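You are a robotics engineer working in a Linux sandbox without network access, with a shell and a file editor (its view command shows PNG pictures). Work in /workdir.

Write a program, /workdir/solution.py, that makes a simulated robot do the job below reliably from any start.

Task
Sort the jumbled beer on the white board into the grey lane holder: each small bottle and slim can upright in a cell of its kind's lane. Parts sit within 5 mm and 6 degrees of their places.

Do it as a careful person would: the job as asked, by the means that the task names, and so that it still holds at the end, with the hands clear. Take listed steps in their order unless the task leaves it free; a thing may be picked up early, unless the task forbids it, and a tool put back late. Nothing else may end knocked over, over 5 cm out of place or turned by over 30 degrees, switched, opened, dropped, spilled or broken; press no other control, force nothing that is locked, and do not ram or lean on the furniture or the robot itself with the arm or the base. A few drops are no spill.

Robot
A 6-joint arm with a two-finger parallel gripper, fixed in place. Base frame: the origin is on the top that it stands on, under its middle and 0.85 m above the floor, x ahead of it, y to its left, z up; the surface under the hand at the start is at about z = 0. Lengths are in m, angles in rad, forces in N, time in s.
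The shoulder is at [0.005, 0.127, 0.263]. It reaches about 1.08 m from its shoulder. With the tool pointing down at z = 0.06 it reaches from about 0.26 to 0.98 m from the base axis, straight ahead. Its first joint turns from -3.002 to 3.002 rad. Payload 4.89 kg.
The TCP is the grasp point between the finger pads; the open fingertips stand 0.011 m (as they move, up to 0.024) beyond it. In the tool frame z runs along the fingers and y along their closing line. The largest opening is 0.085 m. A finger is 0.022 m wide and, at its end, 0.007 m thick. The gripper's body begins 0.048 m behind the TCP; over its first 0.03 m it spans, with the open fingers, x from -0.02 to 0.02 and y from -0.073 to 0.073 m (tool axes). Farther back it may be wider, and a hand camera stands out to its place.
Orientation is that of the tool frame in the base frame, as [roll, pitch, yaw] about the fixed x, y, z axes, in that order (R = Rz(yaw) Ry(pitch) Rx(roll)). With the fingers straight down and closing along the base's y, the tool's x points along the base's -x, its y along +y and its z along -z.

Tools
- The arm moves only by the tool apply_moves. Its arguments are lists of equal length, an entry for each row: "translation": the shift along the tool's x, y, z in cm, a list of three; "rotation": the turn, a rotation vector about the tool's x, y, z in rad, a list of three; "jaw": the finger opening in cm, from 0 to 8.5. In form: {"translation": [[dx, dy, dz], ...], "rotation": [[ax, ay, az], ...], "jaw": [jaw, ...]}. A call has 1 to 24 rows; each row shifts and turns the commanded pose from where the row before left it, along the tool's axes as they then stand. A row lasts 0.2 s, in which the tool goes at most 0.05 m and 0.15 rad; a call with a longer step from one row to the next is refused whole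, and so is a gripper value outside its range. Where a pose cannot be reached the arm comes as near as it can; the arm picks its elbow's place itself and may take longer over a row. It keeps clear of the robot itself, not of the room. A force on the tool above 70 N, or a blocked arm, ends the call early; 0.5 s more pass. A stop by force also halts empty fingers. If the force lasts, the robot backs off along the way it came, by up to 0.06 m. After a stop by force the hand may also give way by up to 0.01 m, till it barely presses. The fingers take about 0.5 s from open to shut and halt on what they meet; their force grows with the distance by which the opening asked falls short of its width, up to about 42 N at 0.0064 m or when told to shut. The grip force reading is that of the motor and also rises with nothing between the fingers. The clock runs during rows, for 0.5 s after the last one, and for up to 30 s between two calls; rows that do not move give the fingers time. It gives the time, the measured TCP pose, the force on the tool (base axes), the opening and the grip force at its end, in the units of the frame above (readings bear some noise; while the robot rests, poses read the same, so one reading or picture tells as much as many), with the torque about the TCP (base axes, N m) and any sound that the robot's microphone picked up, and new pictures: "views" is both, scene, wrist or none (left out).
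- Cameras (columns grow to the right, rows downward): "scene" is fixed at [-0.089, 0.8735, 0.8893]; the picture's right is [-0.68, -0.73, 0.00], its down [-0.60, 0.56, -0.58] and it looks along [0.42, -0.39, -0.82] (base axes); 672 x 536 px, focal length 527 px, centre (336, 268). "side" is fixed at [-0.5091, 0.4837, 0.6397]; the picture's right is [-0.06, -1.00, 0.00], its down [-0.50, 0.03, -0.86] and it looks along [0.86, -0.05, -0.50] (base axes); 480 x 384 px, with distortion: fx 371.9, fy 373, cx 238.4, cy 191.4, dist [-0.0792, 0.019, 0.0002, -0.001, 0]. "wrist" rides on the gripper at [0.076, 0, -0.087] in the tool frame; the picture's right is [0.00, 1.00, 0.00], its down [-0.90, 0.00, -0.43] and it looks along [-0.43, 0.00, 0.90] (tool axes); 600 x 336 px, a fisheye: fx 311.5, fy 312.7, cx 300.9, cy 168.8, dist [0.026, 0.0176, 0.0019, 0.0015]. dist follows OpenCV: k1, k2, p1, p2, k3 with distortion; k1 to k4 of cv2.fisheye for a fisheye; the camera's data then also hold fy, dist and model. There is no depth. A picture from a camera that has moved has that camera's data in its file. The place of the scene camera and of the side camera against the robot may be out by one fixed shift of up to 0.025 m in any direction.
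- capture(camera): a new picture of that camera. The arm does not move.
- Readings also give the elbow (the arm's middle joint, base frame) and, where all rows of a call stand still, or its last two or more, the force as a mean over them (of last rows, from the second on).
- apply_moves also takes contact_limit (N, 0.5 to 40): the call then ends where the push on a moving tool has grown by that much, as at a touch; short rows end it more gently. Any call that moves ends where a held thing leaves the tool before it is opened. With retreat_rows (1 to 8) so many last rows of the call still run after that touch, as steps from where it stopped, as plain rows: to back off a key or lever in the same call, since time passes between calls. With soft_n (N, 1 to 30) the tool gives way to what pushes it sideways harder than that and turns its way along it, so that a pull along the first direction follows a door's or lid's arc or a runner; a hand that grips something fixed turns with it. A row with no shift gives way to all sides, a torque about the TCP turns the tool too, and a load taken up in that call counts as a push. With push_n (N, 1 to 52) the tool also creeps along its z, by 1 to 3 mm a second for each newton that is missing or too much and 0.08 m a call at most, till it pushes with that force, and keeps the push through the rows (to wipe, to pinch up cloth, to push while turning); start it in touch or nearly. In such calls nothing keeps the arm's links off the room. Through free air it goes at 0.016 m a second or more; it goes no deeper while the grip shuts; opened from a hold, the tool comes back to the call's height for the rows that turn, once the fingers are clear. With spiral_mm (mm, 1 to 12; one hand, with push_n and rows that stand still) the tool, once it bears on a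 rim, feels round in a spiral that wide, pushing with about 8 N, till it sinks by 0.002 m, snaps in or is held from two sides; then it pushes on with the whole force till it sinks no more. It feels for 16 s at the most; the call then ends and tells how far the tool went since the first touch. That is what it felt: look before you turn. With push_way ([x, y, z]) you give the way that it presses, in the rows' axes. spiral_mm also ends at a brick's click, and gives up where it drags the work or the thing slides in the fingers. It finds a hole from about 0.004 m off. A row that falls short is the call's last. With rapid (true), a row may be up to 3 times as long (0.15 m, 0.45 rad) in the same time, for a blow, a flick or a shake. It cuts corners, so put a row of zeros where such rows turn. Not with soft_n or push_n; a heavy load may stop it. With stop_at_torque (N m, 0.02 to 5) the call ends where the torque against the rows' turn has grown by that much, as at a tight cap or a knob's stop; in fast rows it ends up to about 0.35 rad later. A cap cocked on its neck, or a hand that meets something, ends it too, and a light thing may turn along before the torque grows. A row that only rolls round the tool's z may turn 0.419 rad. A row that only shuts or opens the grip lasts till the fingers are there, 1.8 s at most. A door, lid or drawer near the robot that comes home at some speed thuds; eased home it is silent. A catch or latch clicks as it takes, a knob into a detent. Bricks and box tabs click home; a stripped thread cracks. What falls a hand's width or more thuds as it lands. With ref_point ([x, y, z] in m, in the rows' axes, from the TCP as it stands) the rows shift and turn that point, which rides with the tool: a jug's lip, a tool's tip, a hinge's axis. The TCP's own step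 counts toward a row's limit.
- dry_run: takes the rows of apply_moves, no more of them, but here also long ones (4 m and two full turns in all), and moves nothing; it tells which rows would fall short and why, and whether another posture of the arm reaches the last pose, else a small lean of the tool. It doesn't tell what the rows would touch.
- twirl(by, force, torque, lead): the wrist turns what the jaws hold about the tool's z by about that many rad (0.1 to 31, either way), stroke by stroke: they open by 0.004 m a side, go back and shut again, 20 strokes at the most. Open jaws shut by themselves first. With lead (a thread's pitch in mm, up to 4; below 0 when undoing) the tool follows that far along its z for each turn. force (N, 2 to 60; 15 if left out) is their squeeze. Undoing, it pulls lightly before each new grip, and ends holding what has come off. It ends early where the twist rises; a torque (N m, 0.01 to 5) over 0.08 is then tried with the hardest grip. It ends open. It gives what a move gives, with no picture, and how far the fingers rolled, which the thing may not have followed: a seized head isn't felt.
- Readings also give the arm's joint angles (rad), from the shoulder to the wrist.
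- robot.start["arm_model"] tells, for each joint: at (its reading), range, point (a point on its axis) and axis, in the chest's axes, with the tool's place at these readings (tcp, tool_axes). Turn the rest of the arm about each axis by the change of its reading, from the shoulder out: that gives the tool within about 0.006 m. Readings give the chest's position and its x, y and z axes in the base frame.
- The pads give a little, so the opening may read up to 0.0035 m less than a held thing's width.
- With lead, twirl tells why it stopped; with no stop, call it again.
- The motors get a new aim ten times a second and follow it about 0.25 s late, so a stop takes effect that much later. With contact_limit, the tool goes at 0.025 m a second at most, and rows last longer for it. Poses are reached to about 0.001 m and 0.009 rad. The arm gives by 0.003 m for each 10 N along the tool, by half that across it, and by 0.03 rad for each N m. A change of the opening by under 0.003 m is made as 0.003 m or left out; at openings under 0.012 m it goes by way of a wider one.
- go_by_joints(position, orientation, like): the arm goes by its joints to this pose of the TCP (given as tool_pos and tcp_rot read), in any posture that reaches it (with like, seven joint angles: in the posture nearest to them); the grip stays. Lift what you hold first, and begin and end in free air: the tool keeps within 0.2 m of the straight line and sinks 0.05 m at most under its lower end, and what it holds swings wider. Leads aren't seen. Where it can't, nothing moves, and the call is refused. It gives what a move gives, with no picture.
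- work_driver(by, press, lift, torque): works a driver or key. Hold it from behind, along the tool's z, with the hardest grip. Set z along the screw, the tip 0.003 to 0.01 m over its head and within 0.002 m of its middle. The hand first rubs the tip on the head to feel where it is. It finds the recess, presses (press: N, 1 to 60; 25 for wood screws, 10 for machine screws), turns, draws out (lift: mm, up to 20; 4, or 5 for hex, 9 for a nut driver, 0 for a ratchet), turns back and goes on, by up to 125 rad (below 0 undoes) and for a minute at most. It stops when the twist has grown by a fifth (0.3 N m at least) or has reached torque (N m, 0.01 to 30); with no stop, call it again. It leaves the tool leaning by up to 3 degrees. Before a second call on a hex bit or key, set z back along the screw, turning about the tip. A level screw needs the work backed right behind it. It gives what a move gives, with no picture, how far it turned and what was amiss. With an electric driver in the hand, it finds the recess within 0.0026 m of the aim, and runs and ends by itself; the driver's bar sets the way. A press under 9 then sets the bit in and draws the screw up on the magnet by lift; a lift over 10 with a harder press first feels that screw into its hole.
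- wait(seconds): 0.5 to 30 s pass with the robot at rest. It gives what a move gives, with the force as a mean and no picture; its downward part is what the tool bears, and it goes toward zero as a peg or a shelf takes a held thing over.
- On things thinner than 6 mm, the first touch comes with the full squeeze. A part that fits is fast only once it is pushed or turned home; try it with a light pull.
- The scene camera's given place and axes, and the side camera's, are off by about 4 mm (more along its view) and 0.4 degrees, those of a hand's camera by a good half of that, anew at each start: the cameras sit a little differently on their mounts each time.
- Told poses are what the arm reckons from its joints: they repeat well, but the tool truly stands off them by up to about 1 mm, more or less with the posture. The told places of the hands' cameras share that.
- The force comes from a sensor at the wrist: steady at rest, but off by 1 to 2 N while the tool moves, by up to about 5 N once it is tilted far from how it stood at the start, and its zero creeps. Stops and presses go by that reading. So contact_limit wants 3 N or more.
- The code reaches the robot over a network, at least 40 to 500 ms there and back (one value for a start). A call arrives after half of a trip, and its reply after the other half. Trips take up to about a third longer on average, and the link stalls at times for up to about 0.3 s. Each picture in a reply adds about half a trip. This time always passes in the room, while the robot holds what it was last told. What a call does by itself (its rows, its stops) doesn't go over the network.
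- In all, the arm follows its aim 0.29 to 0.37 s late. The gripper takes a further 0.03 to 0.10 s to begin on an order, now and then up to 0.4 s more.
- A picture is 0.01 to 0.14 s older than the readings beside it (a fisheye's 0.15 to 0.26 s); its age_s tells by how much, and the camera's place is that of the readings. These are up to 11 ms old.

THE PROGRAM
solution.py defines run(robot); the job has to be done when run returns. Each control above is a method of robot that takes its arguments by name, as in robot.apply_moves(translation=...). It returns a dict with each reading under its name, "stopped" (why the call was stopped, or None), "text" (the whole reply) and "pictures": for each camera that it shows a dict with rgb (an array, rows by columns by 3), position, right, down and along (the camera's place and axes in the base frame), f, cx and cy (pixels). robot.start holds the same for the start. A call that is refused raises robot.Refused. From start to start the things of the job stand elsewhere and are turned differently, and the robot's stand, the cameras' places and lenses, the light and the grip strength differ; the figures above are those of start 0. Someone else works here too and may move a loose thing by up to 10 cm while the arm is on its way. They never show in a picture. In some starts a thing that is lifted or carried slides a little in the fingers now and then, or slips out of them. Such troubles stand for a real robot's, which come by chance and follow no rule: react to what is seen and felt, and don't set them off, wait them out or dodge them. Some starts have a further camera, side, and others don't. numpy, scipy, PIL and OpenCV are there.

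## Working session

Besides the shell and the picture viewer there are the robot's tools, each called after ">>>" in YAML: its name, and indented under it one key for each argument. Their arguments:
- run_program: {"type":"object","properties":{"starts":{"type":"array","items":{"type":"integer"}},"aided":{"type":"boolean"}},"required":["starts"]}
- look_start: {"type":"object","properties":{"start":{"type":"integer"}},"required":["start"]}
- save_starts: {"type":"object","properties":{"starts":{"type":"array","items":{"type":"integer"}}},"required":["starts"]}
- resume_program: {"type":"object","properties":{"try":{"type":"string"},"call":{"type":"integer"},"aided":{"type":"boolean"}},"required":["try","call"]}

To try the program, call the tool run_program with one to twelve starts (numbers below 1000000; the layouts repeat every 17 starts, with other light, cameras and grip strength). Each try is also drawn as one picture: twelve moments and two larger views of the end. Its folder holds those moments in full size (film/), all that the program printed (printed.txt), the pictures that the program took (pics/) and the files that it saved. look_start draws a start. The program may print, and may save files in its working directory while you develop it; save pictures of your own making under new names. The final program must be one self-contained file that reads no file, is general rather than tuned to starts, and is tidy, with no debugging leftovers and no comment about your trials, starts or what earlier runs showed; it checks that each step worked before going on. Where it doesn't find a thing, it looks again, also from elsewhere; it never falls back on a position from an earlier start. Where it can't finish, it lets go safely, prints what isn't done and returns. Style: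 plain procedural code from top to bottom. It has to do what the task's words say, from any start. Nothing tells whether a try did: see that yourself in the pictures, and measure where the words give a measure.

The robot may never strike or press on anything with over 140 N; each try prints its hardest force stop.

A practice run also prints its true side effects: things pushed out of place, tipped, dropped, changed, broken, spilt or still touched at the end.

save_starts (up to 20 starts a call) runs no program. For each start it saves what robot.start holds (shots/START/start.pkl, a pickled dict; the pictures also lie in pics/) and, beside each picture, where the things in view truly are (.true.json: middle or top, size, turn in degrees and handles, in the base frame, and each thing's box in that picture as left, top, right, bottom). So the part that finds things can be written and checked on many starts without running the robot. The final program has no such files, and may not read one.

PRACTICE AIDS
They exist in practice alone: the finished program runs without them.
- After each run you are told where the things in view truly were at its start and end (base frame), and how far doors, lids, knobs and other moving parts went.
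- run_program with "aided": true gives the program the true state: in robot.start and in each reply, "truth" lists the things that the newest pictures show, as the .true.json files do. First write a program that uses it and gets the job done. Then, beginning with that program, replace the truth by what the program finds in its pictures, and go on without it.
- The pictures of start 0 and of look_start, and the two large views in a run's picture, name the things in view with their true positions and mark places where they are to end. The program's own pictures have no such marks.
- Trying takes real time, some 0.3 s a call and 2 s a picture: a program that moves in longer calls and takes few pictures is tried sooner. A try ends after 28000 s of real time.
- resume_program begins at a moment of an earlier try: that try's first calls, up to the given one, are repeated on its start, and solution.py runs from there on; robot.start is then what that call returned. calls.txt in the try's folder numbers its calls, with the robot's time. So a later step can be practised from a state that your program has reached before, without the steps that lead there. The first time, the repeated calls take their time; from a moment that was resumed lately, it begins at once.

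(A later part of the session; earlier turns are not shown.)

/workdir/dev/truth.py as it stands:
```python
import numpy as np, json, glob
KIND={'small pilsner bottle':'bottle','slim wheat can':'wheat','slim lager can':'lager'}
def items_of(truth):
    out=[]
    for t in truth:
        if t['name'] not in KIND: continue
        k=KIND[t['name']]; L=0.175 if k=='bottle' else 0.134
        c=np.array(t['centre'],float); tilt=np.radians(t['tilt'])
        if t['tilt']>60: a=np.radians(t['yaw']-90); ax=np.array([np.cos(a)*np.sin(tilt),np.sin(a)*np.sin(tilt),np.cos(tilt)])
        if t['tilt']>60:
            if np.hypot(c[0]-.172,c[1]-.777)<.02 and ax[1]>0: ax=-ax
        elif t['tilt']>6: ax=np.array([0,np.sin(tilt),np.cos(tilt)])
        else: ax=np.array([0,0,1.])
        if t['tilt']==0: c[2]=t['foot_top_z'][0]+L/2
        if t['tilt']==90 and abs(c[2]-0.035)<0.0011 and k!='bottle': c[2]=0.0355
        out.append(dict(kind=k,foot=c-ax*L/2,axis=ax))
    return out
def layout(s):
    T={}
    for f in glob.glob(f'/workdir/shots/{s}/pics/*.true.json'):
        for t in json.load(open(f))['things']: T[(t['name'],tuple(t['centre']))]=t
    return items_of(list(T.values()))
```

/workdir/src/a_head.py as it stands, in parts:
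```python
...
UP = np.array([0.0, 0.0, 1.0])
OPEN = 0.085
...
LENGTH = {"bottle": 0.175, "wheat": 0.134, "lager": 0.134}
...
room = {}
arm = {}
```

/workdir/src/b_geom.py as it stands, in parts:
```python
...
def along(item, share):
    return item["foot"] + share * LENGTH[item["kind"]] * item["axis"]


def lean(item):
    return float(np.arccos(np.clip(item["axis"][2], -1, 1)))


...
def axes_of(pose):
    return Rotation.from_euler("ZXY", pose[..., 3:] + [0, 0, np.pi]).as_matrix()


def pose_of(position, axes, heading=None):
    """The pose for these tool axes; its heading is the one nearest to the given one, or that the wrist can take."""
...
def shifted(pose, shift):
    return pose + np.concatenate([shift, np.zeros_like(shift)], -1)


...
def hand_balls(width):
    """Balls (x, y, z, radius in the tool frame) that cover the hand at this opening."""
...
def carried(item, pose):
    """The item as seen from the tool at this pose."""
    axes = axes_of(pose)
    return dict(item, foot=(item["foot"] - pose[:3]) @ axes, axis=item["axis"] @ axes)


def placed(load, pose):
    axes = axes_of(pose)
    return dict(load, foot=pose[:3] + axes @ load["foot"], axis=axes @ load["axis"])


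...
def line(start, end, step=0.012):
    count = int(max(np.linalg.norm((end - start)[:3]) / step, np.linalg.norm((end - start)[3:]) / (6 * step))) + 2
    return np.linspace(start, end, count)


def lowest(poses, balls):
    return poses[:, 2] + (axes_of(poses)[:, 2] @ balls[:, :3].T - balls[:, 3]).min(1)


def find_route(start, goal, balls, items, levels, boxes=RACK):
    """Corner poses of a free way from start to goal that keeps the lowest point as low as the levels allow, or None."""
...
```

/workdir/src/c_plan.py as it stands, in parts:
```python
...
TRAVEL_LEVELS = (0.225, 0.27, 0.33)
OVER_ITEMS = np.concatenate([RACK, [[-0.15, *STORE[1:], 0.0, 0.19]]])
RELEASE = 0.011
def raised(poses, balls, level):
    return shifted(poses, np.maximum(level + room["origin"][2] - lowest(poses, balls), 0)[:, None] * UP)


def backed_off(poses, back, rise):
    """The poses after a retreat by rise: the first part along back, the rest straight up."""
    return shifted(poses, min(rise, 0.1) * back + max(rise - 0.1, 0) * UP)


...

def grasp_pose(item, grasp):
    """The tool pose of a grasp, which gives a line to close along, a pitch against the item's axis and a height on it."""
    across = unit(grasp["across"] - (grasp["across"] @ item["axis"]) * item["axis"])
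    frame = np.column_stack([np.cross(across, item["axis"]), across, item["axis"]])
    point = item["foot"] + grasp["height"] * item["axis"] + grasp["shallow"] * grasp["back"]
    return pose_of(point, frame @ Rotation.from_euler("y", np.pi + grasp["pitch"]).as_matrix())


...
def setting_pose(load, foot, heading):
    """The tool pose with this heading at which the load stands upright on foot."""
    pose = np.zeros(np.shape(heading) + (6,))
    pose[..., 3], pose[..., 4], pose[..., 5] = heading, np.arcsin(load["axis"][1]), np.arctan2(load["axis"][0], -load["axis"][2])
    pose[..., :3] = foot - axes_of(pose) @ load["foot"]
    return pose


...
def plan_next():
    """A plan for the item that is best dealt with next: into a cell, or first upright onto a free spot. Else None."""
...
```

```bash
cd /workdir && cat > src/e_motion.py <<'E'
# ---------------------------------------------------------------- moving

class Upset(Exception):
    """A step did not go as planned; the room has to be looked at again."""


def read(reply):
    heading = reply["joint angles"][0] - reply["joint angles"][6]
    arm["pose"] = pose_of(np.array(reply["tool_pos"], float), Rotation.from_euler("xyz", reply["tcp_rot"]).as_matrix(), heading)
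    arm["reply"] = reply
    return reply


def rows_for(poses, jaw):
    poses = np.concatenate([[arm["aim"]], poses])
    axes = axes_of(poses)
    shifts = np.einsum("nji,nj->ni", axes[:-1], np.diff(poses[:, :3], axis=0))
    turns = Rotation.from_matrix(axes[:-1].transpose(0, 2, 1) @ axes[1:]).as_rotvec()
    return dict(translation=(100 * shifts).tolist(), rotation=turns.tolist(), jaw=[100 * jaw] * len(shifts))


def send(poses, **options):
    """Takes the tool through these poses, a row each. True if it got to the last; else the aim is where it stopped."""
    for first in range(0, len(poses), 24):
        part = np.array(poses[first:first + 24])
        reply = read(arm["robot"].apply_moves(**rows_for(part, arm["jaw"]), **options))
        off = arm["pose"] - part[-1]
        if reply["stopped"] or np.abs(off / [0.008, 0.008, 0.008, 0.06, 0.06, 0.06]).max() > 1:
            arm["aim"] = arm["pose"].copy()
            return False
        arm["aim"] = part[-1] + 0.25 * off * (np.abs(reply["ft_force"]).max() < 12)
    return True


def eased(start, end, step):
    """Row poses from start to end that set off and arrive gently."""
    change = end - start
    count = int(np.ceil(1.5 * max(np.linalg.norm(change[:3]) / step, np.abs(change[3:]).sum() / min(4.5 * step, 0.14)))) + 1
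    share = np.arange(1, count + 1) / count
    return list(start + (share ** 2 * (3 - 2 * share))[:, None] * change)


def follow(corners, step):
    """Goes through the corner poses in free air."""
    corners = list(corners)
    while corners:
        poses = []
        while corners:
            start = poses[-1] if poses else arm["aim"]
            piece = eased(start, corners[0], step) + [corners[0]]
            if len(piece) > 24:
                corners.insert(0, (start + corners[0]) / 2)
            elif len(poses) + len(piece) > 24:
                break
            else:
                poses += piece
                corners.pop(0)
        if not send(poses):
            if not arm["reply"]["stopped"]:
                room["shunned"].append(poses[-1])
            raise Upset(arm["reply"]["stopped"] or "the arm fell short of a pose")


def feel_to(goal, step, force):
    """Goes straight to the goal; False if it touches something before."""
    return send(line(arm["aim"], goal, step)[1:], contact_limit=force)


def set_jaw(width):
    """Moves the fingers and gives the opening that they end at."""
    arm["jaw"] = min(width, OPEN)
    send([arm["aim"]] * 4)
    return arm["reply"]["gripper_width"]


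def confirm(corners):
    """Asks the robot whether it can go through the corner poses, and remembers a pose that it can't take."""
    poses = []
    for corner in corners:
        start = poses[-1] if poses else arm["aim"]
        poses += list(np.linspace(start, corner, 2 + int(np.linalg.norm((corner - start) * [4, 4, 4, 1, 1, 1]))))[1:]
    try:
        text = arm["robot"].dry_run(**rows_for(poses[:24], arm["jaw"]))["text"]
    except arm["robot"].Refused:
        return True
    short = re.search(r"fall short: rows? (\d+)", text)
    if short:
        room["shunned"].append(poses[int(short.group(1)) - 1])
    return not short


def travel(goal, jaw=OPEN):
    """Takes the empty hand to the goal, over all items. False if there is no way."""
    balls = hand_balls(OPEN)
    for _ in range(3):
        route = find_route(arm["aim"], goal, balls, [], TRAVEL_LEVELS, OVER_ITEMS)
        if not route:
            break
        if confirm(route[1:]):
            arm["jaw"] = jaw
            follow(route[1:], 0.045)
            return True
    return False


E
cat > src/f_job.py <<'E'
# ---------------------------------------------------------------- the job

def over(pose, back):
    """The poses on the way back from a grasp or a release to where the empty hand is over all items."""
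    corner = backed_off(pose, back, 0.1)
    top = raised(corner[None], hand_balls(OPEN), 0.205)[0]
    return [corner, top] if top[2] > corner[2] else [raised(pose[None], hand_balls(OPEN), 0.205)[0]]


def withdraw(back):
    way = over(arm["aim"], back)
    follow([shifted(arm["aim"], 0.004 * back)] + way, 0.025)


def take(plan):
    """Looks at the item from close by, grasps it and gives it as the load in the hand."""
    item, grasp = plan["item"], plan["grasp"]
    way = over(grasp["pose"], grasp["back"])
    if not travel(way[-1], OPEN):
        room["shunned"].append(way[-1])
        raise Upset("no way to the " + item["kind"])
    if not confirm(way[::-1][1:] + [grasp["pose"]] + plan["carry"] + [plan["setting"]["pose"]]):
        return None
    item["tries"] = item.get("tries", 0) + 1
    arm["back"] = grasp["back"]
    before = along(item, 0.5)
    check_items([look()], item)
    near = backed_off(grasp_pose(item, grasp, grasp["pose"][3]), grasp["back"], 0.045 if lean(item) < 0.8 else 0.065)
    arm["jaw"] = grasp["opening"]
    follow([pose for pose in way[::-1][1:] if pose[2] > near[2]] + [near], 0.025)
    check_items([look()], item)
    if np.linalg.norm(along(item, 0.5) - before) > 0.006:
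        withdraw(grasp["back"])
        return None
    pose = grasp_pose(item, grasp, grasp["pose"][3])
    follow([backed_off(pose, grasp["back"], 0.035 if lean(item) < 0.8 else 0.055)], 0.025)
    if not feel_to(pose, 0.005, 5):
        raise Upset("the fingers touched something")
    check_items([look()], item)
    load = carried(item, arm["pose"])
    load["foot"][1] -= along(load, grasp["height"] / LENGTH[item["kind"]])[1]
    if abs(set_jaw(0) - grasp["width"]) > 0.005:
        raise Upset("the fingers did not close on the " + item["kind"])
    return load


def set_down(load, setting, lay):
    """Lowers the load until it rests on its place."""
    aside = np.zeros(3)
    for _ in range(5):
        goal = setting["pose"] if lay else setting_pose(load, setting["foot"], setting["pose"][3])
        follow([shifted(goal, aside + 0.014 * UP)], 0.008)
        aside[:2] += (placed(load, shifted(goal, aside))["foot"] - placed(load, arm["pose"])["foot"])[:2] * 0
        touched = not feel_to(shifted(goal, aside - 0.008 * UP), 0.002, 6)
        left = arm["pose"][2] - goal[2]
        log("set_down", touched, round(left * 1000, 1), arm["reply"]["ft_force"], arm["reply"]["torque"])
        if touched and left < 0.0035:
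            return
        follow([shifted(arm["aim"], 0.008 * UP)], 0.008)
        load = measure_load(load)
    raise Upset("the " + load["kind"] + " would not go down")


def move_item(plan):
    item, grasp = plan["item"], plan["grasp"]
    load = take(plan)
    if load is None:
        return
    room["items"] = [other for other in room["items"] if other is not item]
    offset = (arm["aim"] - grasp["pose"]) * [1, 1, 0, 1, 1, 1]
    follow([plan["carry"][0] + offset], 0.01)
    arm["back"] = UP
    load = measure_load(load)
    follow(plan["carry"][1:], 0.025)
    load = measure_load(load)
    set_down(load, plan["setting"], plan["lay"])
    item.update(placed(load, arm["pose"]), stood=not plan["lay"])
    item["foot"][2] = plan["setting"]["foot"][2]
    room["items"].append(item)
    set_jaw(grasp["width"] + RELEASE)
    withdraw(UP)
    check_items([look()], item)


E
cat > dev/aided.py <<'E'
import pickle, time
LOG=open('log.txt','w')
def log(*a): print(round(arm['reply']['time_s'],1),*a,file=LOG,flush=True)
np.set_printoptions(precision=4,suppress=True,linewidth=200)
REC=[]
class Proxy:
    def __init__(s,r): s.r=r; s.Refused=r.Refused; s.start=r.start; s.n=0; s.last={}
    def __getattr__(s,name):
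        def call(**kw):
            r=getattr(s.r,name)(**kw); s.n+=1
            if r.get('truth'): arm['truth']=r['truth']
            REC.append(dict(n=s.n,name=name,kw=kw,jaw=arm.get('jaw'),reply={k:v for k,v in r.items() if k!='pictures'}))
            if r.get('stopped'): log('  #',s.n,'STOP',r['stopped'][:150])
            if name=='dry_run' and 'every row' not in r['text']: log('  #',s.n,'DRY',r['text'][:300])
            extra=[k for k in r if k not in ('stopped','text','time_s','tool_pos','tcp_rot','ft_force','torque','gripper_width','finger_force','joint angles','elbow','mean force','pictures','truth','chest position','chest axes')]
            if extra and name!='dry_run': log('  #',s.n,{k:r[k] for k in extra})
            return r
        return call
def look():
    return arm['robot'].capture(camera='wrist')
def true_items(): return items_of(arm['truth'])
def match(it,T):
    c=[t for t in T if t['kind']==it['kind']]
    return min(c,key=lambda t:np.linalg.norm(along(t,.5)-along(it,.5))) if c else None
def check_items(views,target):
    T=true_items()
    for it in room['items']:
        t=match(it,T)
        d=np.linalg.norm(along(t,.5)-along(it,.5)) if t else 1
        if d>0.004 or (t and abs(t['axis']@it['axis'])<0.99):
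            log('item differs',it['kind'],along(it,.5),t and along(t,.5),t and t['axis'],len(T))
        if d>0.02 or abs(t['axis']@it['axis'])<0.95:
            if len(T)==16 or it is target: raise Upset('moved')
        elif it is target or d>0.002:
            ax=t['axis'] if t['axis']@it['axis']>0 else -t['axis']
            it.update(foot=along(t,.5)-ax*LENGTH[it['kind']]/2,axis=ax)
def measure_load(load):
    look(); now=placed(load,arm['pose'])
    tt=min([t for t in arm['truth'] if KIND.get(t['name'])==load['kind']],key=lambda t:np.linalg.norm(t['centre']-along(now,.5)))
    d=np.array(tt['centre'])-along(now,.5)
    log('load off',np.round(d*1000,1),'tilt',tt['tilt'],round(np.degrees(lean(now))),'w',arm['reply']['gripper_width'],arm['reply']['finger_force'],'#',arm['robot'].n)
    if np.linalg.norm(d)>0.04: raise Upset('lost')
    if np.linalg.norm(d)>0.0025: now['foot']=now['foot']+d; return carried(now,arm['pose'])
    return load
def survey():
    arm['robot'].capture(camera='scene'); look()
    T=true_items(); log('survey',len(T))
    old=room.get('items',[])
    for t in T:
        o=match(t,old)
        if o and np.linalg.norm(along(t,.5)-along(o,.5))<0.01: t['tries']=o.get('tries',0)
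        else: log('  new',t['kind'],along(t,.5),t['axis'])
    room['items']=T
def run(robot):
    arm.update(robot=Proxy(robot),jaw=OPEN,truth=robot.start['truth'],back=UP); read(robot.start); arm['aim']=arm['pose'].copy()
    room.update(origin=np.array([0.2615,0.476,0]),turn=np.eye(3),shunned=[],items=[])
    ups=0
    try:
        log(travel(np.array([.36,.48,.42,0,0,.3])))
        survey()
        for step in range(60):
            plan=plan_next()
            if not plan: break
            it=plan['item']; log('PLAN',it['kind'],along(it,.5),'g',plan['grasp']['pose'],'->',plan['setting']['pose'],round(plan['cost'],1),'#',arm['robot'].n)
            try: move_item(plan)
            except Upset as e:
                log('UPSET',e,arm['pose'],arm['reply']['gripper_width']); ups+=1
                look(); arm['robot'].capture(camera='scene')
                for t in arm['truth']:
                    if np.linalg.norm(np.array(t['centre'])[:2]-arm['pose'][:2])<0.12: log('     ',t)
                if ups>5: break
                set_jaw(max(arm['reply']['gripper_width']+0.012,0.06)); 
                if lowest(arm['aim'][None],hand_balls(OPEN))[0]<0.2: withdraw(arm['back'])
                travel(np.array([.36,.48,.42,0,0,.3])); survey()
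        travel(np.array([.36,.48,.42,0,0,.3])); survey()
        print('sorted',sum(map(is_sorted,room['items'])),'upsets',ups,'time',arm['reply']['time_s'])
    finally:
        pickle.dump(REC,open('rec.pkl','wb'))
E
python3 - <<'E'
s=open('/workdir/src/c_plan.py').read()
s=s.replace("def grasp_pose(item, grasp):","def grasp_pose(item, grasp, heading=None):").replace('np.pi + grasp["pitch"]).as_matrix())','np.pi + grasp["pitch"]).as_matrix(), heading)')
open('/workdir/src/c_plan.py','w').write(s)
E
sed -n '/^KIND/,/^def layout/p' dev/truth.py | head -n -1 > /tmp/tr.py; cat src/a_head.py src/b_geom.py src/c_plan.py src/e_motion.py src/f_job.py /tmp/tr.py dev/aided.py > solution.py && python3 -c "import solution"
```

```text
(no output)
```

>>> run_program:
  starts: [0]
  aided: true

```text
start 0: the program ran to its end; ended at 1009 s after 465 calls; force stops 0; side effects: none; picture: runs/008_start0/film.png
truly, at the start (base frame, m): small pilsner bottle middle [0.436, 0.207, 0.097], turned -150.0 degrees; small pilsner bottle middle [0.346, 0.127, 0.097], turned -103.0 degrees; small pilsner bottle middle [0.422, 0.845, 0.097], turned 169.0 degrees; small pilsner bottle middle [0.354, 0.741, 0.097], turned -9.0 degrees; slim wheat can middle [0.442, 0.735, 0.076], turned -150.0 degrees; slim wheat can middle [0.259, 0.21, 0.076], turned -103.0 degrees; slim wheat can middle [0.424, 0.472, 0.035], turned 174.0 degrees; slim wheat can middle [0.174, 0.175, 0.035], turned -172.0 degrees; slim wheat can middle [0.302, 0.82, 0.035], turned 93.0 degrees; slim wheat can middle [0.436, 0.125, 0.076], turned 85.0 degrees; slim lager can middle [0.349, 0.212, 0.076], turned -150.0 degrees; slim lager can middle [0.256, 0.126, 0.076], turned -103.0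 degrees; slim lager can middle [0.262, 0.738, 0.076], turned -56.0 degrees; slim lager can middle [0.436, 0.627, 0.035], turned 6.0 degrees; slim lager can middle [0.436, 0.32, 0.035], turned -9.0 degrees; slim lager can middle [0.172, 0.777, 0.035], turned 173.0 degrees
truly, at the end (base frame, m): small pilsner bottle middle [0.198, 0.578, 0.101], turned -150.0 degrees; small pilsner bottle middle [0.261, 0.64, 0.1], turned -103.0 degrees; small pilsner bottle middle [0.198, 0.64, 0.101], turned 169.0 degrees; small pilsner bottle middle [0.261, 0.578, 0.1], turned -9.0 degrees; slim wheat can middle [0.325, 0.445, 0.08], turned -150.0 degrees; slim wheat can middle [0.262, 0.444, 0.08], turned -103.0 degrees; slim wheat can middle [0.197, 0.507, 0.08], turned 158.0 degrees; slim wheat can middle [0.262, 0.508, 0.08], turned -23.0 degrees; slim wheat can middle [0.197, 0.444, 0.08], turned -140.0 degrees; slim wheat can middle [0.325, 0.506, 0.08], turned -170.0 degrees; slim lager can middle [0.198, 0.31, 0.08], turned -150.0 degrees; slim lager can middle [0.324, 0.31, 0.08], turned -118.0 degrees; slim lager can middle [0.325, 0.374, 0.08], turned -41.0 degrees; slim lager can middle [0.197, 0.374, 0.08], turned 98.0 degrees; slim lager can middle [0.261, 0.311, 0.08], turned 68.0 degrees; slim lager can middle [0.263, 0.374, 0.08], turned -170.0 degrees
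sorted 16 upsets 0 time 1007.5
```

```bash
cd /workdir && ls runs/008_start0 && ls runs/008_start0/pics | wc -l && cut -c1-170 runs/008_start0/log.txt | head -70
```

```text
calls.txt
film
film.png
log.txt
pics
printed.txt
rec.pkl
solution.py
278
0.0   # 2 {"joints allow a turn about the tool's z of": [2.269, -3.665]}
3.4 True
3.4   # 3 {'taken': ''}
3.4   # 4 {'taken': ''}
3.4 survey 16
3.4   new bottle [0.436  0.207  0.0965] [0. 0. 1.]
3.4   new bottle [0.346  0.127  0.0965] [0. 0. 1.]
3.4   new bottle [0.422  0.845  0.0965] [0. 0. 1.]
3.4   new bottle [0.354  0.741  0.0965] [0. 0. 1.]
3.4   new wheat [0.442 0.735 0.076] [0. 0. 1.]
3.4   new wheat [0.259 0.21  0.076] [0. 0. 1.]
3.4   new wheat [0.424  0.472  0.0355] [0.1045 0.9945 0.    ]
3.4   new wheat [0.174  0.175  0.0355] [-0.1392  0.9903  0.    ]
3.4   new wheat [0.302  0.82   0.0355] [0.9986 0.0523 0.    ]
3.4   new wheat [0.436 0.125 0.076] [0. 0. 1.]
3.4   new lager [0.349 0.212 0.076] [0. 0. 1.]
3.4   new lager [0.256 0.126 0.076] [0. 0. 1.]
3.4   new lager [0.262 0.738 0.076] [0. 0. 1.]
3.4   new lager [0.436  0.627  0.0355] [ 0.1045 -0.9945  0.    ]
3.4   new lager [0.436  0.32   0.0355] [-0.1564 -0.9877  0.    ]
3.4   new lager [0.172  0.777  0.0355] [-0.1219 -0.9925 -0.    ]
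3.4 PLAN lager [0.436  0.627  0.0355] g [ 0.4374  0.6141  0.0405 -1.4661  0.      0.7   ] -> [ 0.4352  0.6237  0.089   0.2618 -0.     -0.8708] 1.2 # 4
3.4   # 6 {"joints allow a turn about the tool's z of": [1.571, -4.363]}
9.3   # 7 {"joints allow a turn about the tool's z of": [0.698, -5.236]}
13.5   # 9 {'taken': ''}
13.5   # 10 {"joints allow a turn about the tool's z of": [0.698, -5.236]}
18.1   # 11 {'taken': ''}
18.1   # 12 {"joints allow a turn about the tool's z of": [0.698, -5.236]}
20.5   # 13 {"joints allow a turn about the tool's z of": [0.698, -5.236]}
23.9   # 14 {'taken': ''}
23.9   # 15 {"joints allow a turn about the tool's z of": [0.698, -5.236]}
26.7   # 16 {"joints allow a turn about the tool's z of": [0.698, -5.236]}
29.6   # 17 {'taken': ''}
29.6 load off [-0.4 -0.3 -0.4] tilt 90 90 w 0.0527 41.6 # 17
29.6   # 18 {"joints allow a turn about the tool's z of": [1.222, -4.712]}
34.2   # 19 {"joints allow a turn about the tool's z of": [1.571, -4.538]}
38.2   # 20 {"joints allow a turn about the tool's z of": [1.92, -4.014]}
41.9   # 21 {"joints allow a turn about the tool's z of": [2.443, -3.491]}
45.7   # 22 {'taken': ''}
45.7 load off [-0.3 -0.2 -0.4] tilt 0 0 w 0.0527 42.0 # 22
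45.7   # 23 {"joints allow a turn about the tool's z of": [2.443, -3.491]}
49.1   # 24 STOP stopped in row 11: the force on the tool changed by as much as was asked; the commanded pose now lies on the row's line, as far along as the tool got
49.1   # 24 {"joints allow a turn about the tool's z of": [2.443, -3.491], 'stopped in row 11': "the force on the tool changed by as much as was asked; the commanded pose
52.2 set_down True 0.8 [0.7, -1.0, -1.6] [0.17, 0.14, 0.16]
52.2   # 25 {"joints allow a turn about the tool's z of": [2.443, -3.491]}
54.4   # 26 {"joints allow a turn about the tool's z of": [2.443, -3.491]}
58.6   # 27 {'taken': ''}
58.6 PLAN lager [0.44  0.625 0.076] g [0.44   0.625  0.132  1.0472 0.     0.    ] -> [ 0.1975  0.3735  0.136   1.0472  0.     -0.    ] 0.0 # 27
58.6   # 29 {"joints allow a turn about the tool's z of": [3.142, -2.793]}
65.5   # 31 {'taken': ''}
65.5   # 32 {"joints allow a turn about the tool's z of": [3.142, -2.793]}
68.8   # 33 {'taken': ''}
68.8   # 34 {"joints allow a turn about the tool's z of": [3.142, -2.793]}
71.2   # 35 {"joints allow a turn about the tool's z of": [3.142, -2.793]}
73.7   # 36 {'taken': ''}
73.7   # 37 {"joints allow a turn about the tool's z of": [3.142, -2.793]}
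76.5   # 38 {"joints allow a turn about the tool's z of": [3.142, -2.793]}
79.3   # 39 {'taken': ''}
79.3 load off [ 0.2  0.2 -0. ] tilt 0 0 w 0.0527 41.2 # 39
79.3   # 40 {"joints allow a turn about the tool's z of": [3.142, -2.793]}
83.7   # 41 {"joints allow a turn about the tool's z of": [3.142, -2.793]}
87.6   # 42 {'taken': ''}
87.6 load off [-0.3  0.3  0. ] tilt 0 1 w 0.0527 40.9 # 42
87.6   # 43 {"joints allow a turn about the tool's z of": [3.142, -2.793]}
90.9   # 44 STOP stopped in row 10: the force on the tool changed by as much as was asked; the commanded pose now lies on the row's line, as far along as the tool got
90.9   # 44 {"joints allow a turn about the tool's z of": [3.142, -2.793], 'stopped in row 10': "the force on the tool changed by as much as was asked; the commanded pose
93.9 set_down True 0.4 [-0.3, 0.0, -2.4] [0.0, -0.03, 0.01]
93.9   # 45 {"joints allow a turn about the tool's z of": [3.142, -2.793]}
96.0   # 46 {"joints allow a turn about the tool's z of": [3.142, -2.793]}
99.1   # 47 {'taken': ''}
```

View /workdir/runs/008_start0/film.png

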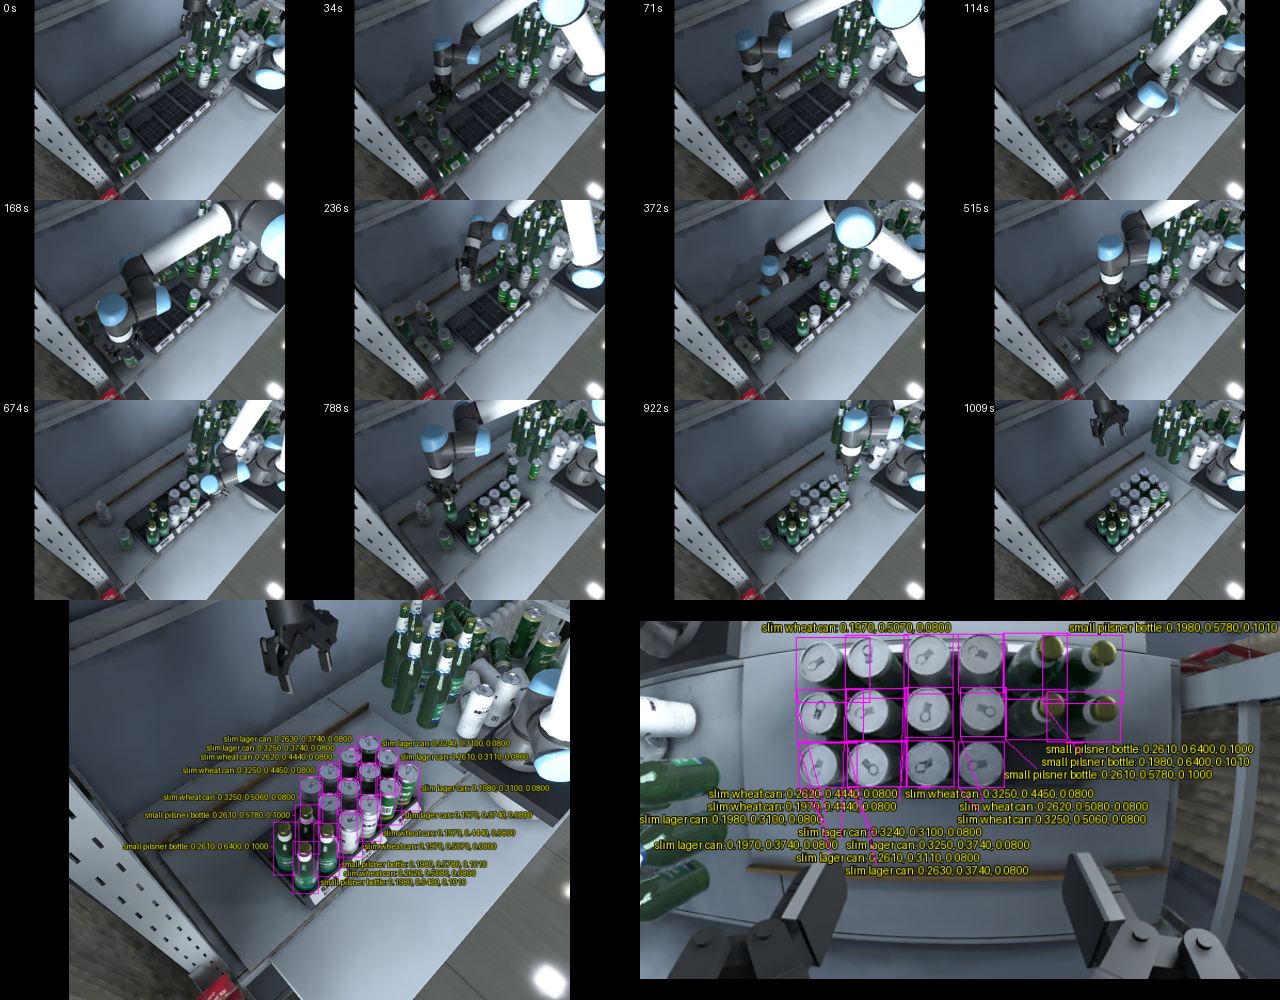

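```bash
cd /workdir && ls -l --time-style=full-iso runs/008_start0 | awk '{print $7,$9}'; ls -l --time-style=full-iso runs/008_start0/pics/*.png | awk '{print $7,$9}' | sed -n '1p;4p;10p;60p;$p'; grep -E "load off|set_down|differs|UPSET|DRY" runs/008_start0/log.txt | cut -c1-110 | awk '{printf "%s | ", $0; if (NR%2==0) print ""}' | head -40; cat runs/008_start0/printed.txt
```

```text
 
00:00:00.000000000 calls.txt
04:13:34.846203939 film
00:00:00.000000000 film.png
04:13:09.826203024 log.txt
04:13:09.820326927 pics
04:13:09.830203024 printed.txt
04:13:09.842203025 rec.pkl
03:56:57.921993187 solution.py
00:00:00.000000000 runs/008_start0/pics/000_scene.png
00:00:00.000000000 runs/008_start0/pics/003_scene.png
00:00:00.000000000 runs/008_start0/pics/028_wrist.png
00:00:00.000000000 runs/008_start0/pics/238_wrist.png
00:00:00.000000000 runs/008_start0/pics/520_wrist.png
29.6 load off [-0.4 -0.3 -0.4] tilt 90 90 w 0.0527 41.6 # 17 | 45.7 load off [-0.3 -0.2 -0.4] tilt 0 0 w 0.0527 42.0 # 22 | 
52.2 set_down True 0.8 [0.7, -1.0, -1.6] [0.17, 0.14, 0.16] | 79.3 load off [ 0.2  0.2 -0. ] tilt 0 0 w 0.0527 41.2 # 39 | 
87.6 load off [-0.3  0.3  0. ] tilt 0 1 w 0.0527 40.9 # 42 | 93.9 set_down True 0.4 [-0.3, 0.0, -2.4] [0.0, -0.03, 0.01] | 
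130.2 load off [-0.2  0.4 -0.8] tilt 90 90 w 0.0527 41.5 # 61 | 146.6 load off [ 0.5  0.2 -1. ] tilt 0 0 w 0.0527 41.8 # 65 | 
152.9 set_down True 1.2 [0.4, -0.9, -1.3] [0.12, 0.17, 0.12] | 178.8 load off [ 0.1  0.  -0.2] tilt 0 0 w 0.0527 41.2 # 82 | 
188.3 load off [-0.3  0.5 -0.7] tilt 0 0 w 0.0527 41.0 # 85 | 194.4 set_down True 0.2 [-1.1, 0.2, -2.6] [-0.03, -0.15, 0.0] | 
226.4 load off [-0.3  0.2 -0. ] tilt 90 90 w 0.0527 41.4 # 103 | 236.1 load off [ 0.1  0.3 -0.5] tilt 0 0 w 0.0527 42.3 # 106 | 
242.6 set_down True 0.4 [-3.6, 2.7, -1.5] [-0.39, -0.42, -0.18] | 270.2 load off [-1.   0.5 -0.7] tilt 0 0 w 0.0527 42.0 # 123 | 
276.4 load off [-0.6  0.1 -0.4] tilt 1 1 w 0.0527 41.7 # 125 | 282.7 set_down True 0.3 [-0.5, 0.4, -1.8] [-0.05, -0.06, 0.01] | 
312.2 load off [-0.4 -0.1 -0.1] tilt 0 0 w 0.0291 42.1 # 143 | 323.1 load off [-0.7  0.3 -0.8] tilt 1 0 w 0.0291 41.1 # 146 | 
329.2 set_down True 0.3 [-0.7, 0.2, -2.2] [-0.08, -0.1, 0.01] | 364.0 load off [-0.1 -0.1 -0.7] tilt 90 90 w 0.0524 42.2 # 165 | 
372.5 load off [-0.1 -0.5 -0.3] tilt 0 0 w 0.0524 41.2 # 168 | 378.8 set_down True 0.2 [-0.9, 1.6, 4.1] [0.29, -0.06, -0.01] | 
406.4 load off [ 0.2 -0.1  0.1] tilt 0 0 w 0.0527 41.7 # 185 | 411.7 load off [-0.5 -0.2 -0.2] tilt 0 0 w 0.0527 41.5 # 187 | 
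417.7 set_down True 0.3 [-1.1, 0.2, -1.9] [-0.03, -0.17, 0.02] | 451.6 load off [-0.7 -0.6 -0.8] tilt 0 0 w 0.0288 42.1 # 206 | 
465.4 load off [-0.4  0.3 -0.2] tilt 0 0 w 0.0288 42.0 # 210 | 471.6 set_down True 0.6 [-1.1, 0.9, -2.3] [-0.14, -0.28, -0.04] | 
499.9 load off [ 0.2  0.5 -1.1] tilt 0 0 w 0.0288 41.6 # 228 | 504.6 load off [-0.3  0.4 -0. ] tilt 0 0 w 0.0288 41.6 # 230 | 
510.7 set_down True 0.5 [-1.4, -0.3, -1.9] [-0.07, -0.22, 0.01] | 537.8 load off [-0.  -0.3 -1.4] tilt 90 90 w 0.0527 41.2 # 247 | 
554.7 load off [-0.5  0.7 -0.6] tilt 0 0 w 0.0527 41.3 # 251 | 561.0 set_down True 0.5 [-2.8, 3.2, 1.9] [-0.4, -0.25, -0.38] | 
587.6 load off [0.  0.3 0.1] tilt 0 0 w 0.0527 41.3 # 268 | 595.5 load off [-0.2 -0.1 -0. ] tilt 0 0 w 0.0527 41.6 # 271 | 
601.6 set_down True -0.4 [-1.0, 0.6, -2.1] [-0.08, -0.15, 0.01] | 627.8 load off [-0.  -0.2 -0.4] tilt 0 0 w 0.0533 41.4 # 288 | 
638.9 load off [-0.3  0.3  0.5] tilt 0 0 w 0.0533 41.7 # 291 | 645.4 set_down True 0.5 [-0.7, 0.1, -1.9] [-0.03, -0.11, 0.01] | 
676.0 load off [-0.1  0.  -0.2] tilt 90 90 w 0.0527 41.6 # 309 | 697.5 load off [-0.3 -0.6 -0.5] tilt 0 0 w 0.0527 41.0 # 315 | 
703.8 set_down True 0.6 [1.1, -0.6, -0.5] [0.18, 0.21, -0.12] | 731.8 load off [-0.6 -0.2 -0.6] tilt 0 0 w 0.0527 41.5 # 332 | 
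739.7 load off [ 0.3  0.3 -1.1] tilt 0 0 w 0.0527 41.3 # 335 | 746.1 set_down True 0.6 [-0.5, 1.1, -2.3] [-0.18, -0.08, 0.02] | 
772.4 load off [-0.2 -0.2  0.1] tilt 0 0 w 0.0291 42.0 # 352 | 790.9 load off [-0.2 -0.3 -0.3] tilt 0 0 w 0.0291 41.6 # 357 | 
797.1 set_down True 0.3 [-0.6, 0.5, -2.2] [-0.07, -0.2, 0.0] | 821.5 load off [-0.7 -0.4 -0.5] tilt 1 0 w 0.0533 41.6 # 374 | 
829.6 load off [ 0.  -0.1 -0.2] tilt 1 0 w 0.0533 41.5 # 377 | 835.8 set_down True 0.4 [-0.6, 0.3, -2.5] [-0.03, -0.09, 0.0] | 
861.5 load off [-0.7  0.5 -0.4] tilt 0 0 w 0.0527 41.4 # 394 | 871.6 load off [-0.2 -0.2 -0.6] tilt 0 0 w 0.0527 41.3 # 397 | 
878.0 set_down True 0.6 [-1.1, 0.4, -2.9] [-0.03, -0.16, 0.02] | 903.5 load off [-0.1 -0.2  1.1] tilt 0 0 w 0.0533 41.6 # 414 | 
908.9 load off [ 0.  -0.3  0.9] tilt 1 0 w 0.0533 41.5 # 416 | 915.0 set_down True -0.9 [-1.3, 0.4, -2.5] [-0.06, -0.18, 0.01] | 
939.7 load off [-0.6  0.4 -0.1] tilt 0 0 w 0.0533 41.5 # 433 | 945.3 load off [-0.  -0.3  0.3] tilt 0 0 w 0.0533 41.3 # 435 | 
951.6 set_down True 0.1 [-1.6, 0.6, -2.6] [-0.1, -0.23, 0.01] | 977.8 load off [-0.1  0.3 -0.1] tilt 0 0 w 0.0533 41.0 # 452 | 
989.9 load off [0.5 0.4 0.1] tilt 1 1 w 0.0533 40.6 # 456 | 996.2 set_down True 0.0 [-1.6, 0.0, -2.9] [0.0, -0.23, 0.01] | 
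sorted 16 upsets 0 time 1007.5
```

```bash
cd /workdir && python3 - <<'E'
s=open('dev/aided.py').read()
s=s.replace("""'chest position','chest axes')]""","""'chest position','chest axes','taken') and not k.startswith(('joints allow','stopped in'))]""")
s=s.replace("""            if r.get('stopped'): log(""","""            if r.get('stopped') and 'as much as was asked' not in r['stopped']: log(""")
open('dev/aided.py','w').write(s)
E
cat > dev/build_aided.sh <<'E'
cd /workdir; sed -n '/^KIND/,/^def layout/p' dev/truth.py | head -n -1 > /tmp/tr.py; cat src/a_head.py src/b_geom.py src/c_plan.py src/e_motion.py src/f_job.py /tmp/tr.py dev/aided.py > solution.py && python3 -c "import solution"; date
E
sh dev/build_aided.sh
```

```text
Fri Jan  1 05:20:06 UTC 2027
```

>>> run_program:
  starts: [3,5,7,10]
  aided: true

```text
start 3: the program ran to its end; ended at 970 s after 518 calls; force stops 0; side effects: rows wheat on the floor; picture: runs/009_start3/film.png
truly, at the start (base frame, m): small pilsner bottle middle [0.547, 0.137, 0.088], turned -13.0 degrees; small pilsner bottle middle [0.335, 0.145, 0.097], turned -89.0 degrees; small pilsner bottle middle [0.417, 0.87, 0.095], turned 86.0 degrees; small pilsner bottle middle [0.354, 0.741, 0.097], turned -9.0 degrees; slim wheat can middle [0.442, 0.735, 0.076], turned -150.0 degrees; slim wheat can middle [0.259, 0.21, 0.076], turned -103.0 degrees; slim wheat can middle [0.424, 0.472, 0.035], turned 174.0 degrees; slim wheat can middle [0.174, 0.175, 0.035], turned -172.0 degrees; slim wheat can middle [0.302, 0.82, 0.035], turned 93.0 degrees; slim wheat can middle [0.436, 0.125, 0.076], turned 85.0 degrees; slim lager can middle [0.541, 0.302, 0.067], turned -172.0 degrees; slim lager can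 middle [0.256, 0.126, 0.076], turned -103.0 degrees; slim lager can middle [0.262, 0.738, 0.076], turned -56.0 degrees; slim lager can middle [0.436, 0.627, 0.035], turned 6.0 degrees; slim lager can middle [0.436, 0.32, 0.035], turned -9.0 degrees; slim lager can middle [0.172, 0.777, 0.035], turned 173.0 degrees
truly, at the end (base frame, m): small pilsner bottle middle [0.547, 0.137, 0.088], turned -13.0 degrees; small pilsner bottle middle [0.261, 0.582, 0.101], turned -87.0 degrees; small pilsner bottle middle [0.417, 0.87, 0.095], turned 86.0 degrees; small pilsner bottle middle [0.196, 0.585, 0.101], turned -11.0 degrees; slim wheat can middle [0.442, 0.735, 0.076], turned -150.0 degrees; slim wheat can middle [0.258, 0.512, 0.08], turned -27.0 degrees; slim wheat can middle [0.193, 0.515, 0.08], turned 141.0 degrees; slim wheat can middle [-0.956, -1.069, -0.823], turned 72.0 degrees; slim wheat can middle [0.192, 0.451, 0.08], turned 158.0 degrees; slim wheat can middle [0.254, 0.442, 0.084], turned 160.0 degrees; slim lager can middle [0.541, 0.302, 0.067], turned -172.0 degrees; slim lager can middle [0.318, 0.374, 0.08], turned -103.0 degrees; slim lager can middle [0.262, 0.738, 0.076], turned -56.0 degrees; slim lager can middle [0.19, 0.381, 0.08], turned 96.0 degrees; slim lager can middle [0.12, 0.317, 0.052], turned 95.0 degrees; slim lager can middle [0.254, 0.378, 0.08], turned -173.0 degrees
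sorted 1 upsets 6 time 968.6

start 5: the program ran to its end; ended at 822 s after 466 calls; force stops 0; side effects: none; picture: runs/009_start5/film.png
truly, at the start (base frame, m): small pilsner bottle middle [0.436, 0.207, 0.097], turned -150.0 degrees; small pilsner bottle middle [0.346, 0.109, 0.097], turned 55.0 degrees; small pilsner bottle middle [0.439, 0.768, 0.097], turned 42.0 degrees; small pilsner bottle middle [0.354, 0.741, 0.097], turned -9.0 degrees; slim wheat can middle [0.545, 0.729, 0.067], turned -78.0 degrees; slim wheat can middle [0.259, 0.21, 0.076], turned -103.0 degrees; slim wheat can middle [0.424, 0.472, 0.035], turned 174.0 degrees; slim wheat can middle [0.174, 0.175, 0.035], turned -172.0 degrees; slim wheat can middle [0.302, 0.82, 0.035], turned 93.0 degrees; slim wheat can middle [0.436, 0.105, 0.076], turned -9.0 degrees; slim lager can middle [0.349, 0.212, 0.076], turned -150.0 degrees; slim lager can middle [0.256, 0.126, 0.076], turned -103.0 degrees; slim lager can middle [0.262, 0.738, 0.076], turned -56.0 degrees; slim lager can middle [0.436, 0.627, 0.035], turned 6.0 degrees; slim lager can middle [0.436, 0.32, 0.035], turned -9.0 degrees; slim lager can middle [0.172, 0.777, 0.035], turned 173.0 degrees
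truly, at the end (base frame, m): small pilsner bottle middle [0.198, 0.577, 0.101], turned -150.0 degrees; small pilsner bottle middle [0.262, 0.64, 0.1], turned 70.0 degrees; small pilsner bottle middle [0.262, 0.578, 0.1], turned 42.0 degrees; small pilsner bottle middle [0.198, 0.641, 0.101], turned -9.0 degrees; slim wheat can middle [0.325, 0.507, 0.08], turned -78.0 degrees; slim wheat can middle [0.198, 0.444, 0.08], turned -58.0 degrees; slim wheat can middle [0.197, 0.507, 0.08], turned 158.0 degrees; slim wheat can middle [0.261, 0.508, 0.08], turned 7.0 degrees; slim wheat can middle [0.26, 0.443, 0.08], turned -109.0 degrees; slim wheat can middle [0.326, 0.446, 0.08], turned 6.0 degrees; slim lager can middle [0.197, 0.309, 0.08], turned -150.0 degrees; slim lager can middle [0.326, 0.374, 0.08], turned -163.0 degrees; slim lager can middle [0.326, 0.31, 0.08], turned -101.0 degrees; slim lager can middle [0.198, 0.373, 0.08], turned 98.0 degrees; slim lager can middle [0.261, 0.31, 0.08], turned 68.0 degrees; slim lager can middle [0.261, 0.374, 0.08], turned -169.0 degrees
sorted 16 upsets 0 time 822.1

start 7: the program ran to its end; ended at 848 s after 484 calls; force stops 0; side effects: none; picture: runs/009_start7/film.png
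truly, at the start (base frame, m): small pilsner bottle middle [0.548, 0.257, 0.088], turned -23.0 degrees; small pilsner bottle middle [0.342, 0.118, 0.097], turned 33.0 degrees; small pilsner bottle middle [0.439, 0.82, 0.097], turned -56.0 degrees; small pilsner bottle middle [0.548, 0.696, 0.088], turned -149.0 degrees; slim wheat can middle [0.442, 0.735, 0.076], turned -150.0 degrees; slim wheat can middle [0.259, 0.21, 0.076], turned -103.0 degrees; slim wheat can middle [0.424, 0.472, 0.035], turned 174.0 degrees; slim wheat can middle [0.174, 0.175, 0.035], turned -172.0 degrees; slim wheat can middle [0.302, 0.82, 0.035], turned 93.0 degrees; slim wheat can middle [0.567, 0.123, 0.067], turned -121.0 degrees; slim lager can middle [0.349, 0.212, 0.076], turned -150.0 degrees; slim lager can middle [0.256, 0.126, 0.076], turned -103.0 degrees; slim lager can middle [0.262, 0.738, 0.076], turned -56.0 degrees; slim lager can middle [0.436, 0.627, 0.035], turned 6.0 degrees; slim lager can middle [0.436, 0.32, 0.035], turned -9.0 degrees; slim lager can middle [0.172, 0.777, 0.035], turned 173.0 degrees
truly, at the end (base frame, m): small pilsner bottle middle [0.198, 0.642, 0.101], turned -53.0 degrees; small pilsner bottle middle [0.261, 0.578, 0.1], turned 78.0 degrees; small pilsner bottle middle [0.198, 0.578, 0.101], turned -56.0 degrees; small pilsner bottle middle [0.262, 0.641, 0.1], turned -149.0 degrees; slim wheat can middle [0.262, 0.444, 0.08], turned -165.0 degrees; slim wheat can middle [0.261, 0.507, 0.08], turned -103.0 degrees; slim wheat can middle [0.198, 0.508, 0.08], turned 142.0 degrees; slim wheat can middle [0.197, 0.444, 0.08], turned 5.0 degrees; slim wheat can middle [0.326, 0.444, 0.08], turned -125.0 degrees; slim wheat can middle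 [0.326, 0.508, 0.08], turned -121.0 degrees; slim lager can middle [0.197, 0.31, 0.08], turned -135.0 degrees; slim lager can middle [0.261, 0.311, 0.08], turned -163.0 degrees; slim lager can middle [0.326, 0.374, 0.08], turned -41.0 degrees; slim lager can middle [0.197, 0.374, 0.08], turned 98.0 degrees; slim lager can middle [0.325, 0.31, 0.08], turned 23.0 degrees; slim lager can middle [0.262, 0.374, 0.08], turned -169.0 degrees
sorted 16 upsets 2 time 847.3

start 10: the program ran to its end; ended at 1171 s after 554 calls; force stops 0; side effects: none; picture: runs/009_start10/film.png
truly, at the start (base frame, m): small pilsner bottle middle [0.436, 0.207, 0.097], turned -150.0 degrees; small pilsner bottle middle [0.346, 0.127, 0.097], turned -103.0 degrees; small pilsner bottle middle [0.454, 0.87, 0.095], turned -14.0 degrees; small pilsner bottle middle [0.354, 0.741, 0.097], turned -9.0 degrees; slim wheat can middle [0.442, 0.735, 0.076], turned -150.0 degrees; slim wheat can middle [0.259, 0.21, 0.076], turned -103.0 degrees; slim wheat can middle [0.424, 0.472, 0.035], turned 174.0 degrees; slim wheat can middle [0.174, 0.175, 0.035], turned -172.0 degrees; slim wheat can middle [0.302, 0.82, 0.035], turned 93.0 degrees; slim wheat can middle [0.436, 0.116, 0.076], turned 131.0 degrees; slim lager can middle [0.349, 0.212, 0.076], turned -150.0 degrees; slim lager can middle [0.256, 0.126, 0.076], turned -103.0 degrees; slim lager can middle [0.262, 0.738, 0.076], turned -56.0 degrees; slim lager can middle [0.436, 0.627, 0.035], turned 6.0 degrees; slim lager can middle [0.436, 0.32, 0.035], turned -9.0 degrees; slim lager can middle [0.172, 0.777, 0.035], turned 173.0 degrees
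truly, at the end (base frame, m): small pilsner bottle middle [0.198, 0.578, 0.101], turned -148.0 degrees; small pilsner bottle middle [0.261, 0.578, 0.1], turned -88.0 degrees; small pilsner bottle middle [0.263, 0.64, 0.1], turned -15.0 degrees; small pilsner bottle middle [0.198, 0.641, 0.101], turned -9.0 degrees; slim wheat can middle [0.261, 0.445, 0.08], turned 165.0 degrees; slim wheat can middle [0.261, 0.507, 0.08], turned -148.0 degrees; slim wheat can middle [0.198, 0.507, 0.08], turned 159.0 degrees; slim wheat can middle [0.325, 0.445, 0.08], turned 16.0 degrees; slim wheat can middle [0.199, 0.445, 0.08], turned -140.0 degrees; slim wheat can middle [0.325, 0.508, 0.08], turned -124.0 degrees; slim lager can middle [0.197, 0.31, 0.08], turned -150.0 degrees; slim lager can middle [0.326, 0.31, 0.08], turned -118.0 degrees; slim lager can middle [0.326, 0.374, 0.08], turned -41.0 degrees; slim lager can middle [0.198, 0.373, 0.08], turned 34.0 degrees; slim lager can middle [0.261, 0.31, 0.08], turned 52.0 degrees; slim lager can middle [0.262, 0.374, 0.08], turned -169.0 degrees
sorted 16 upsets 3 time 1169.2
```

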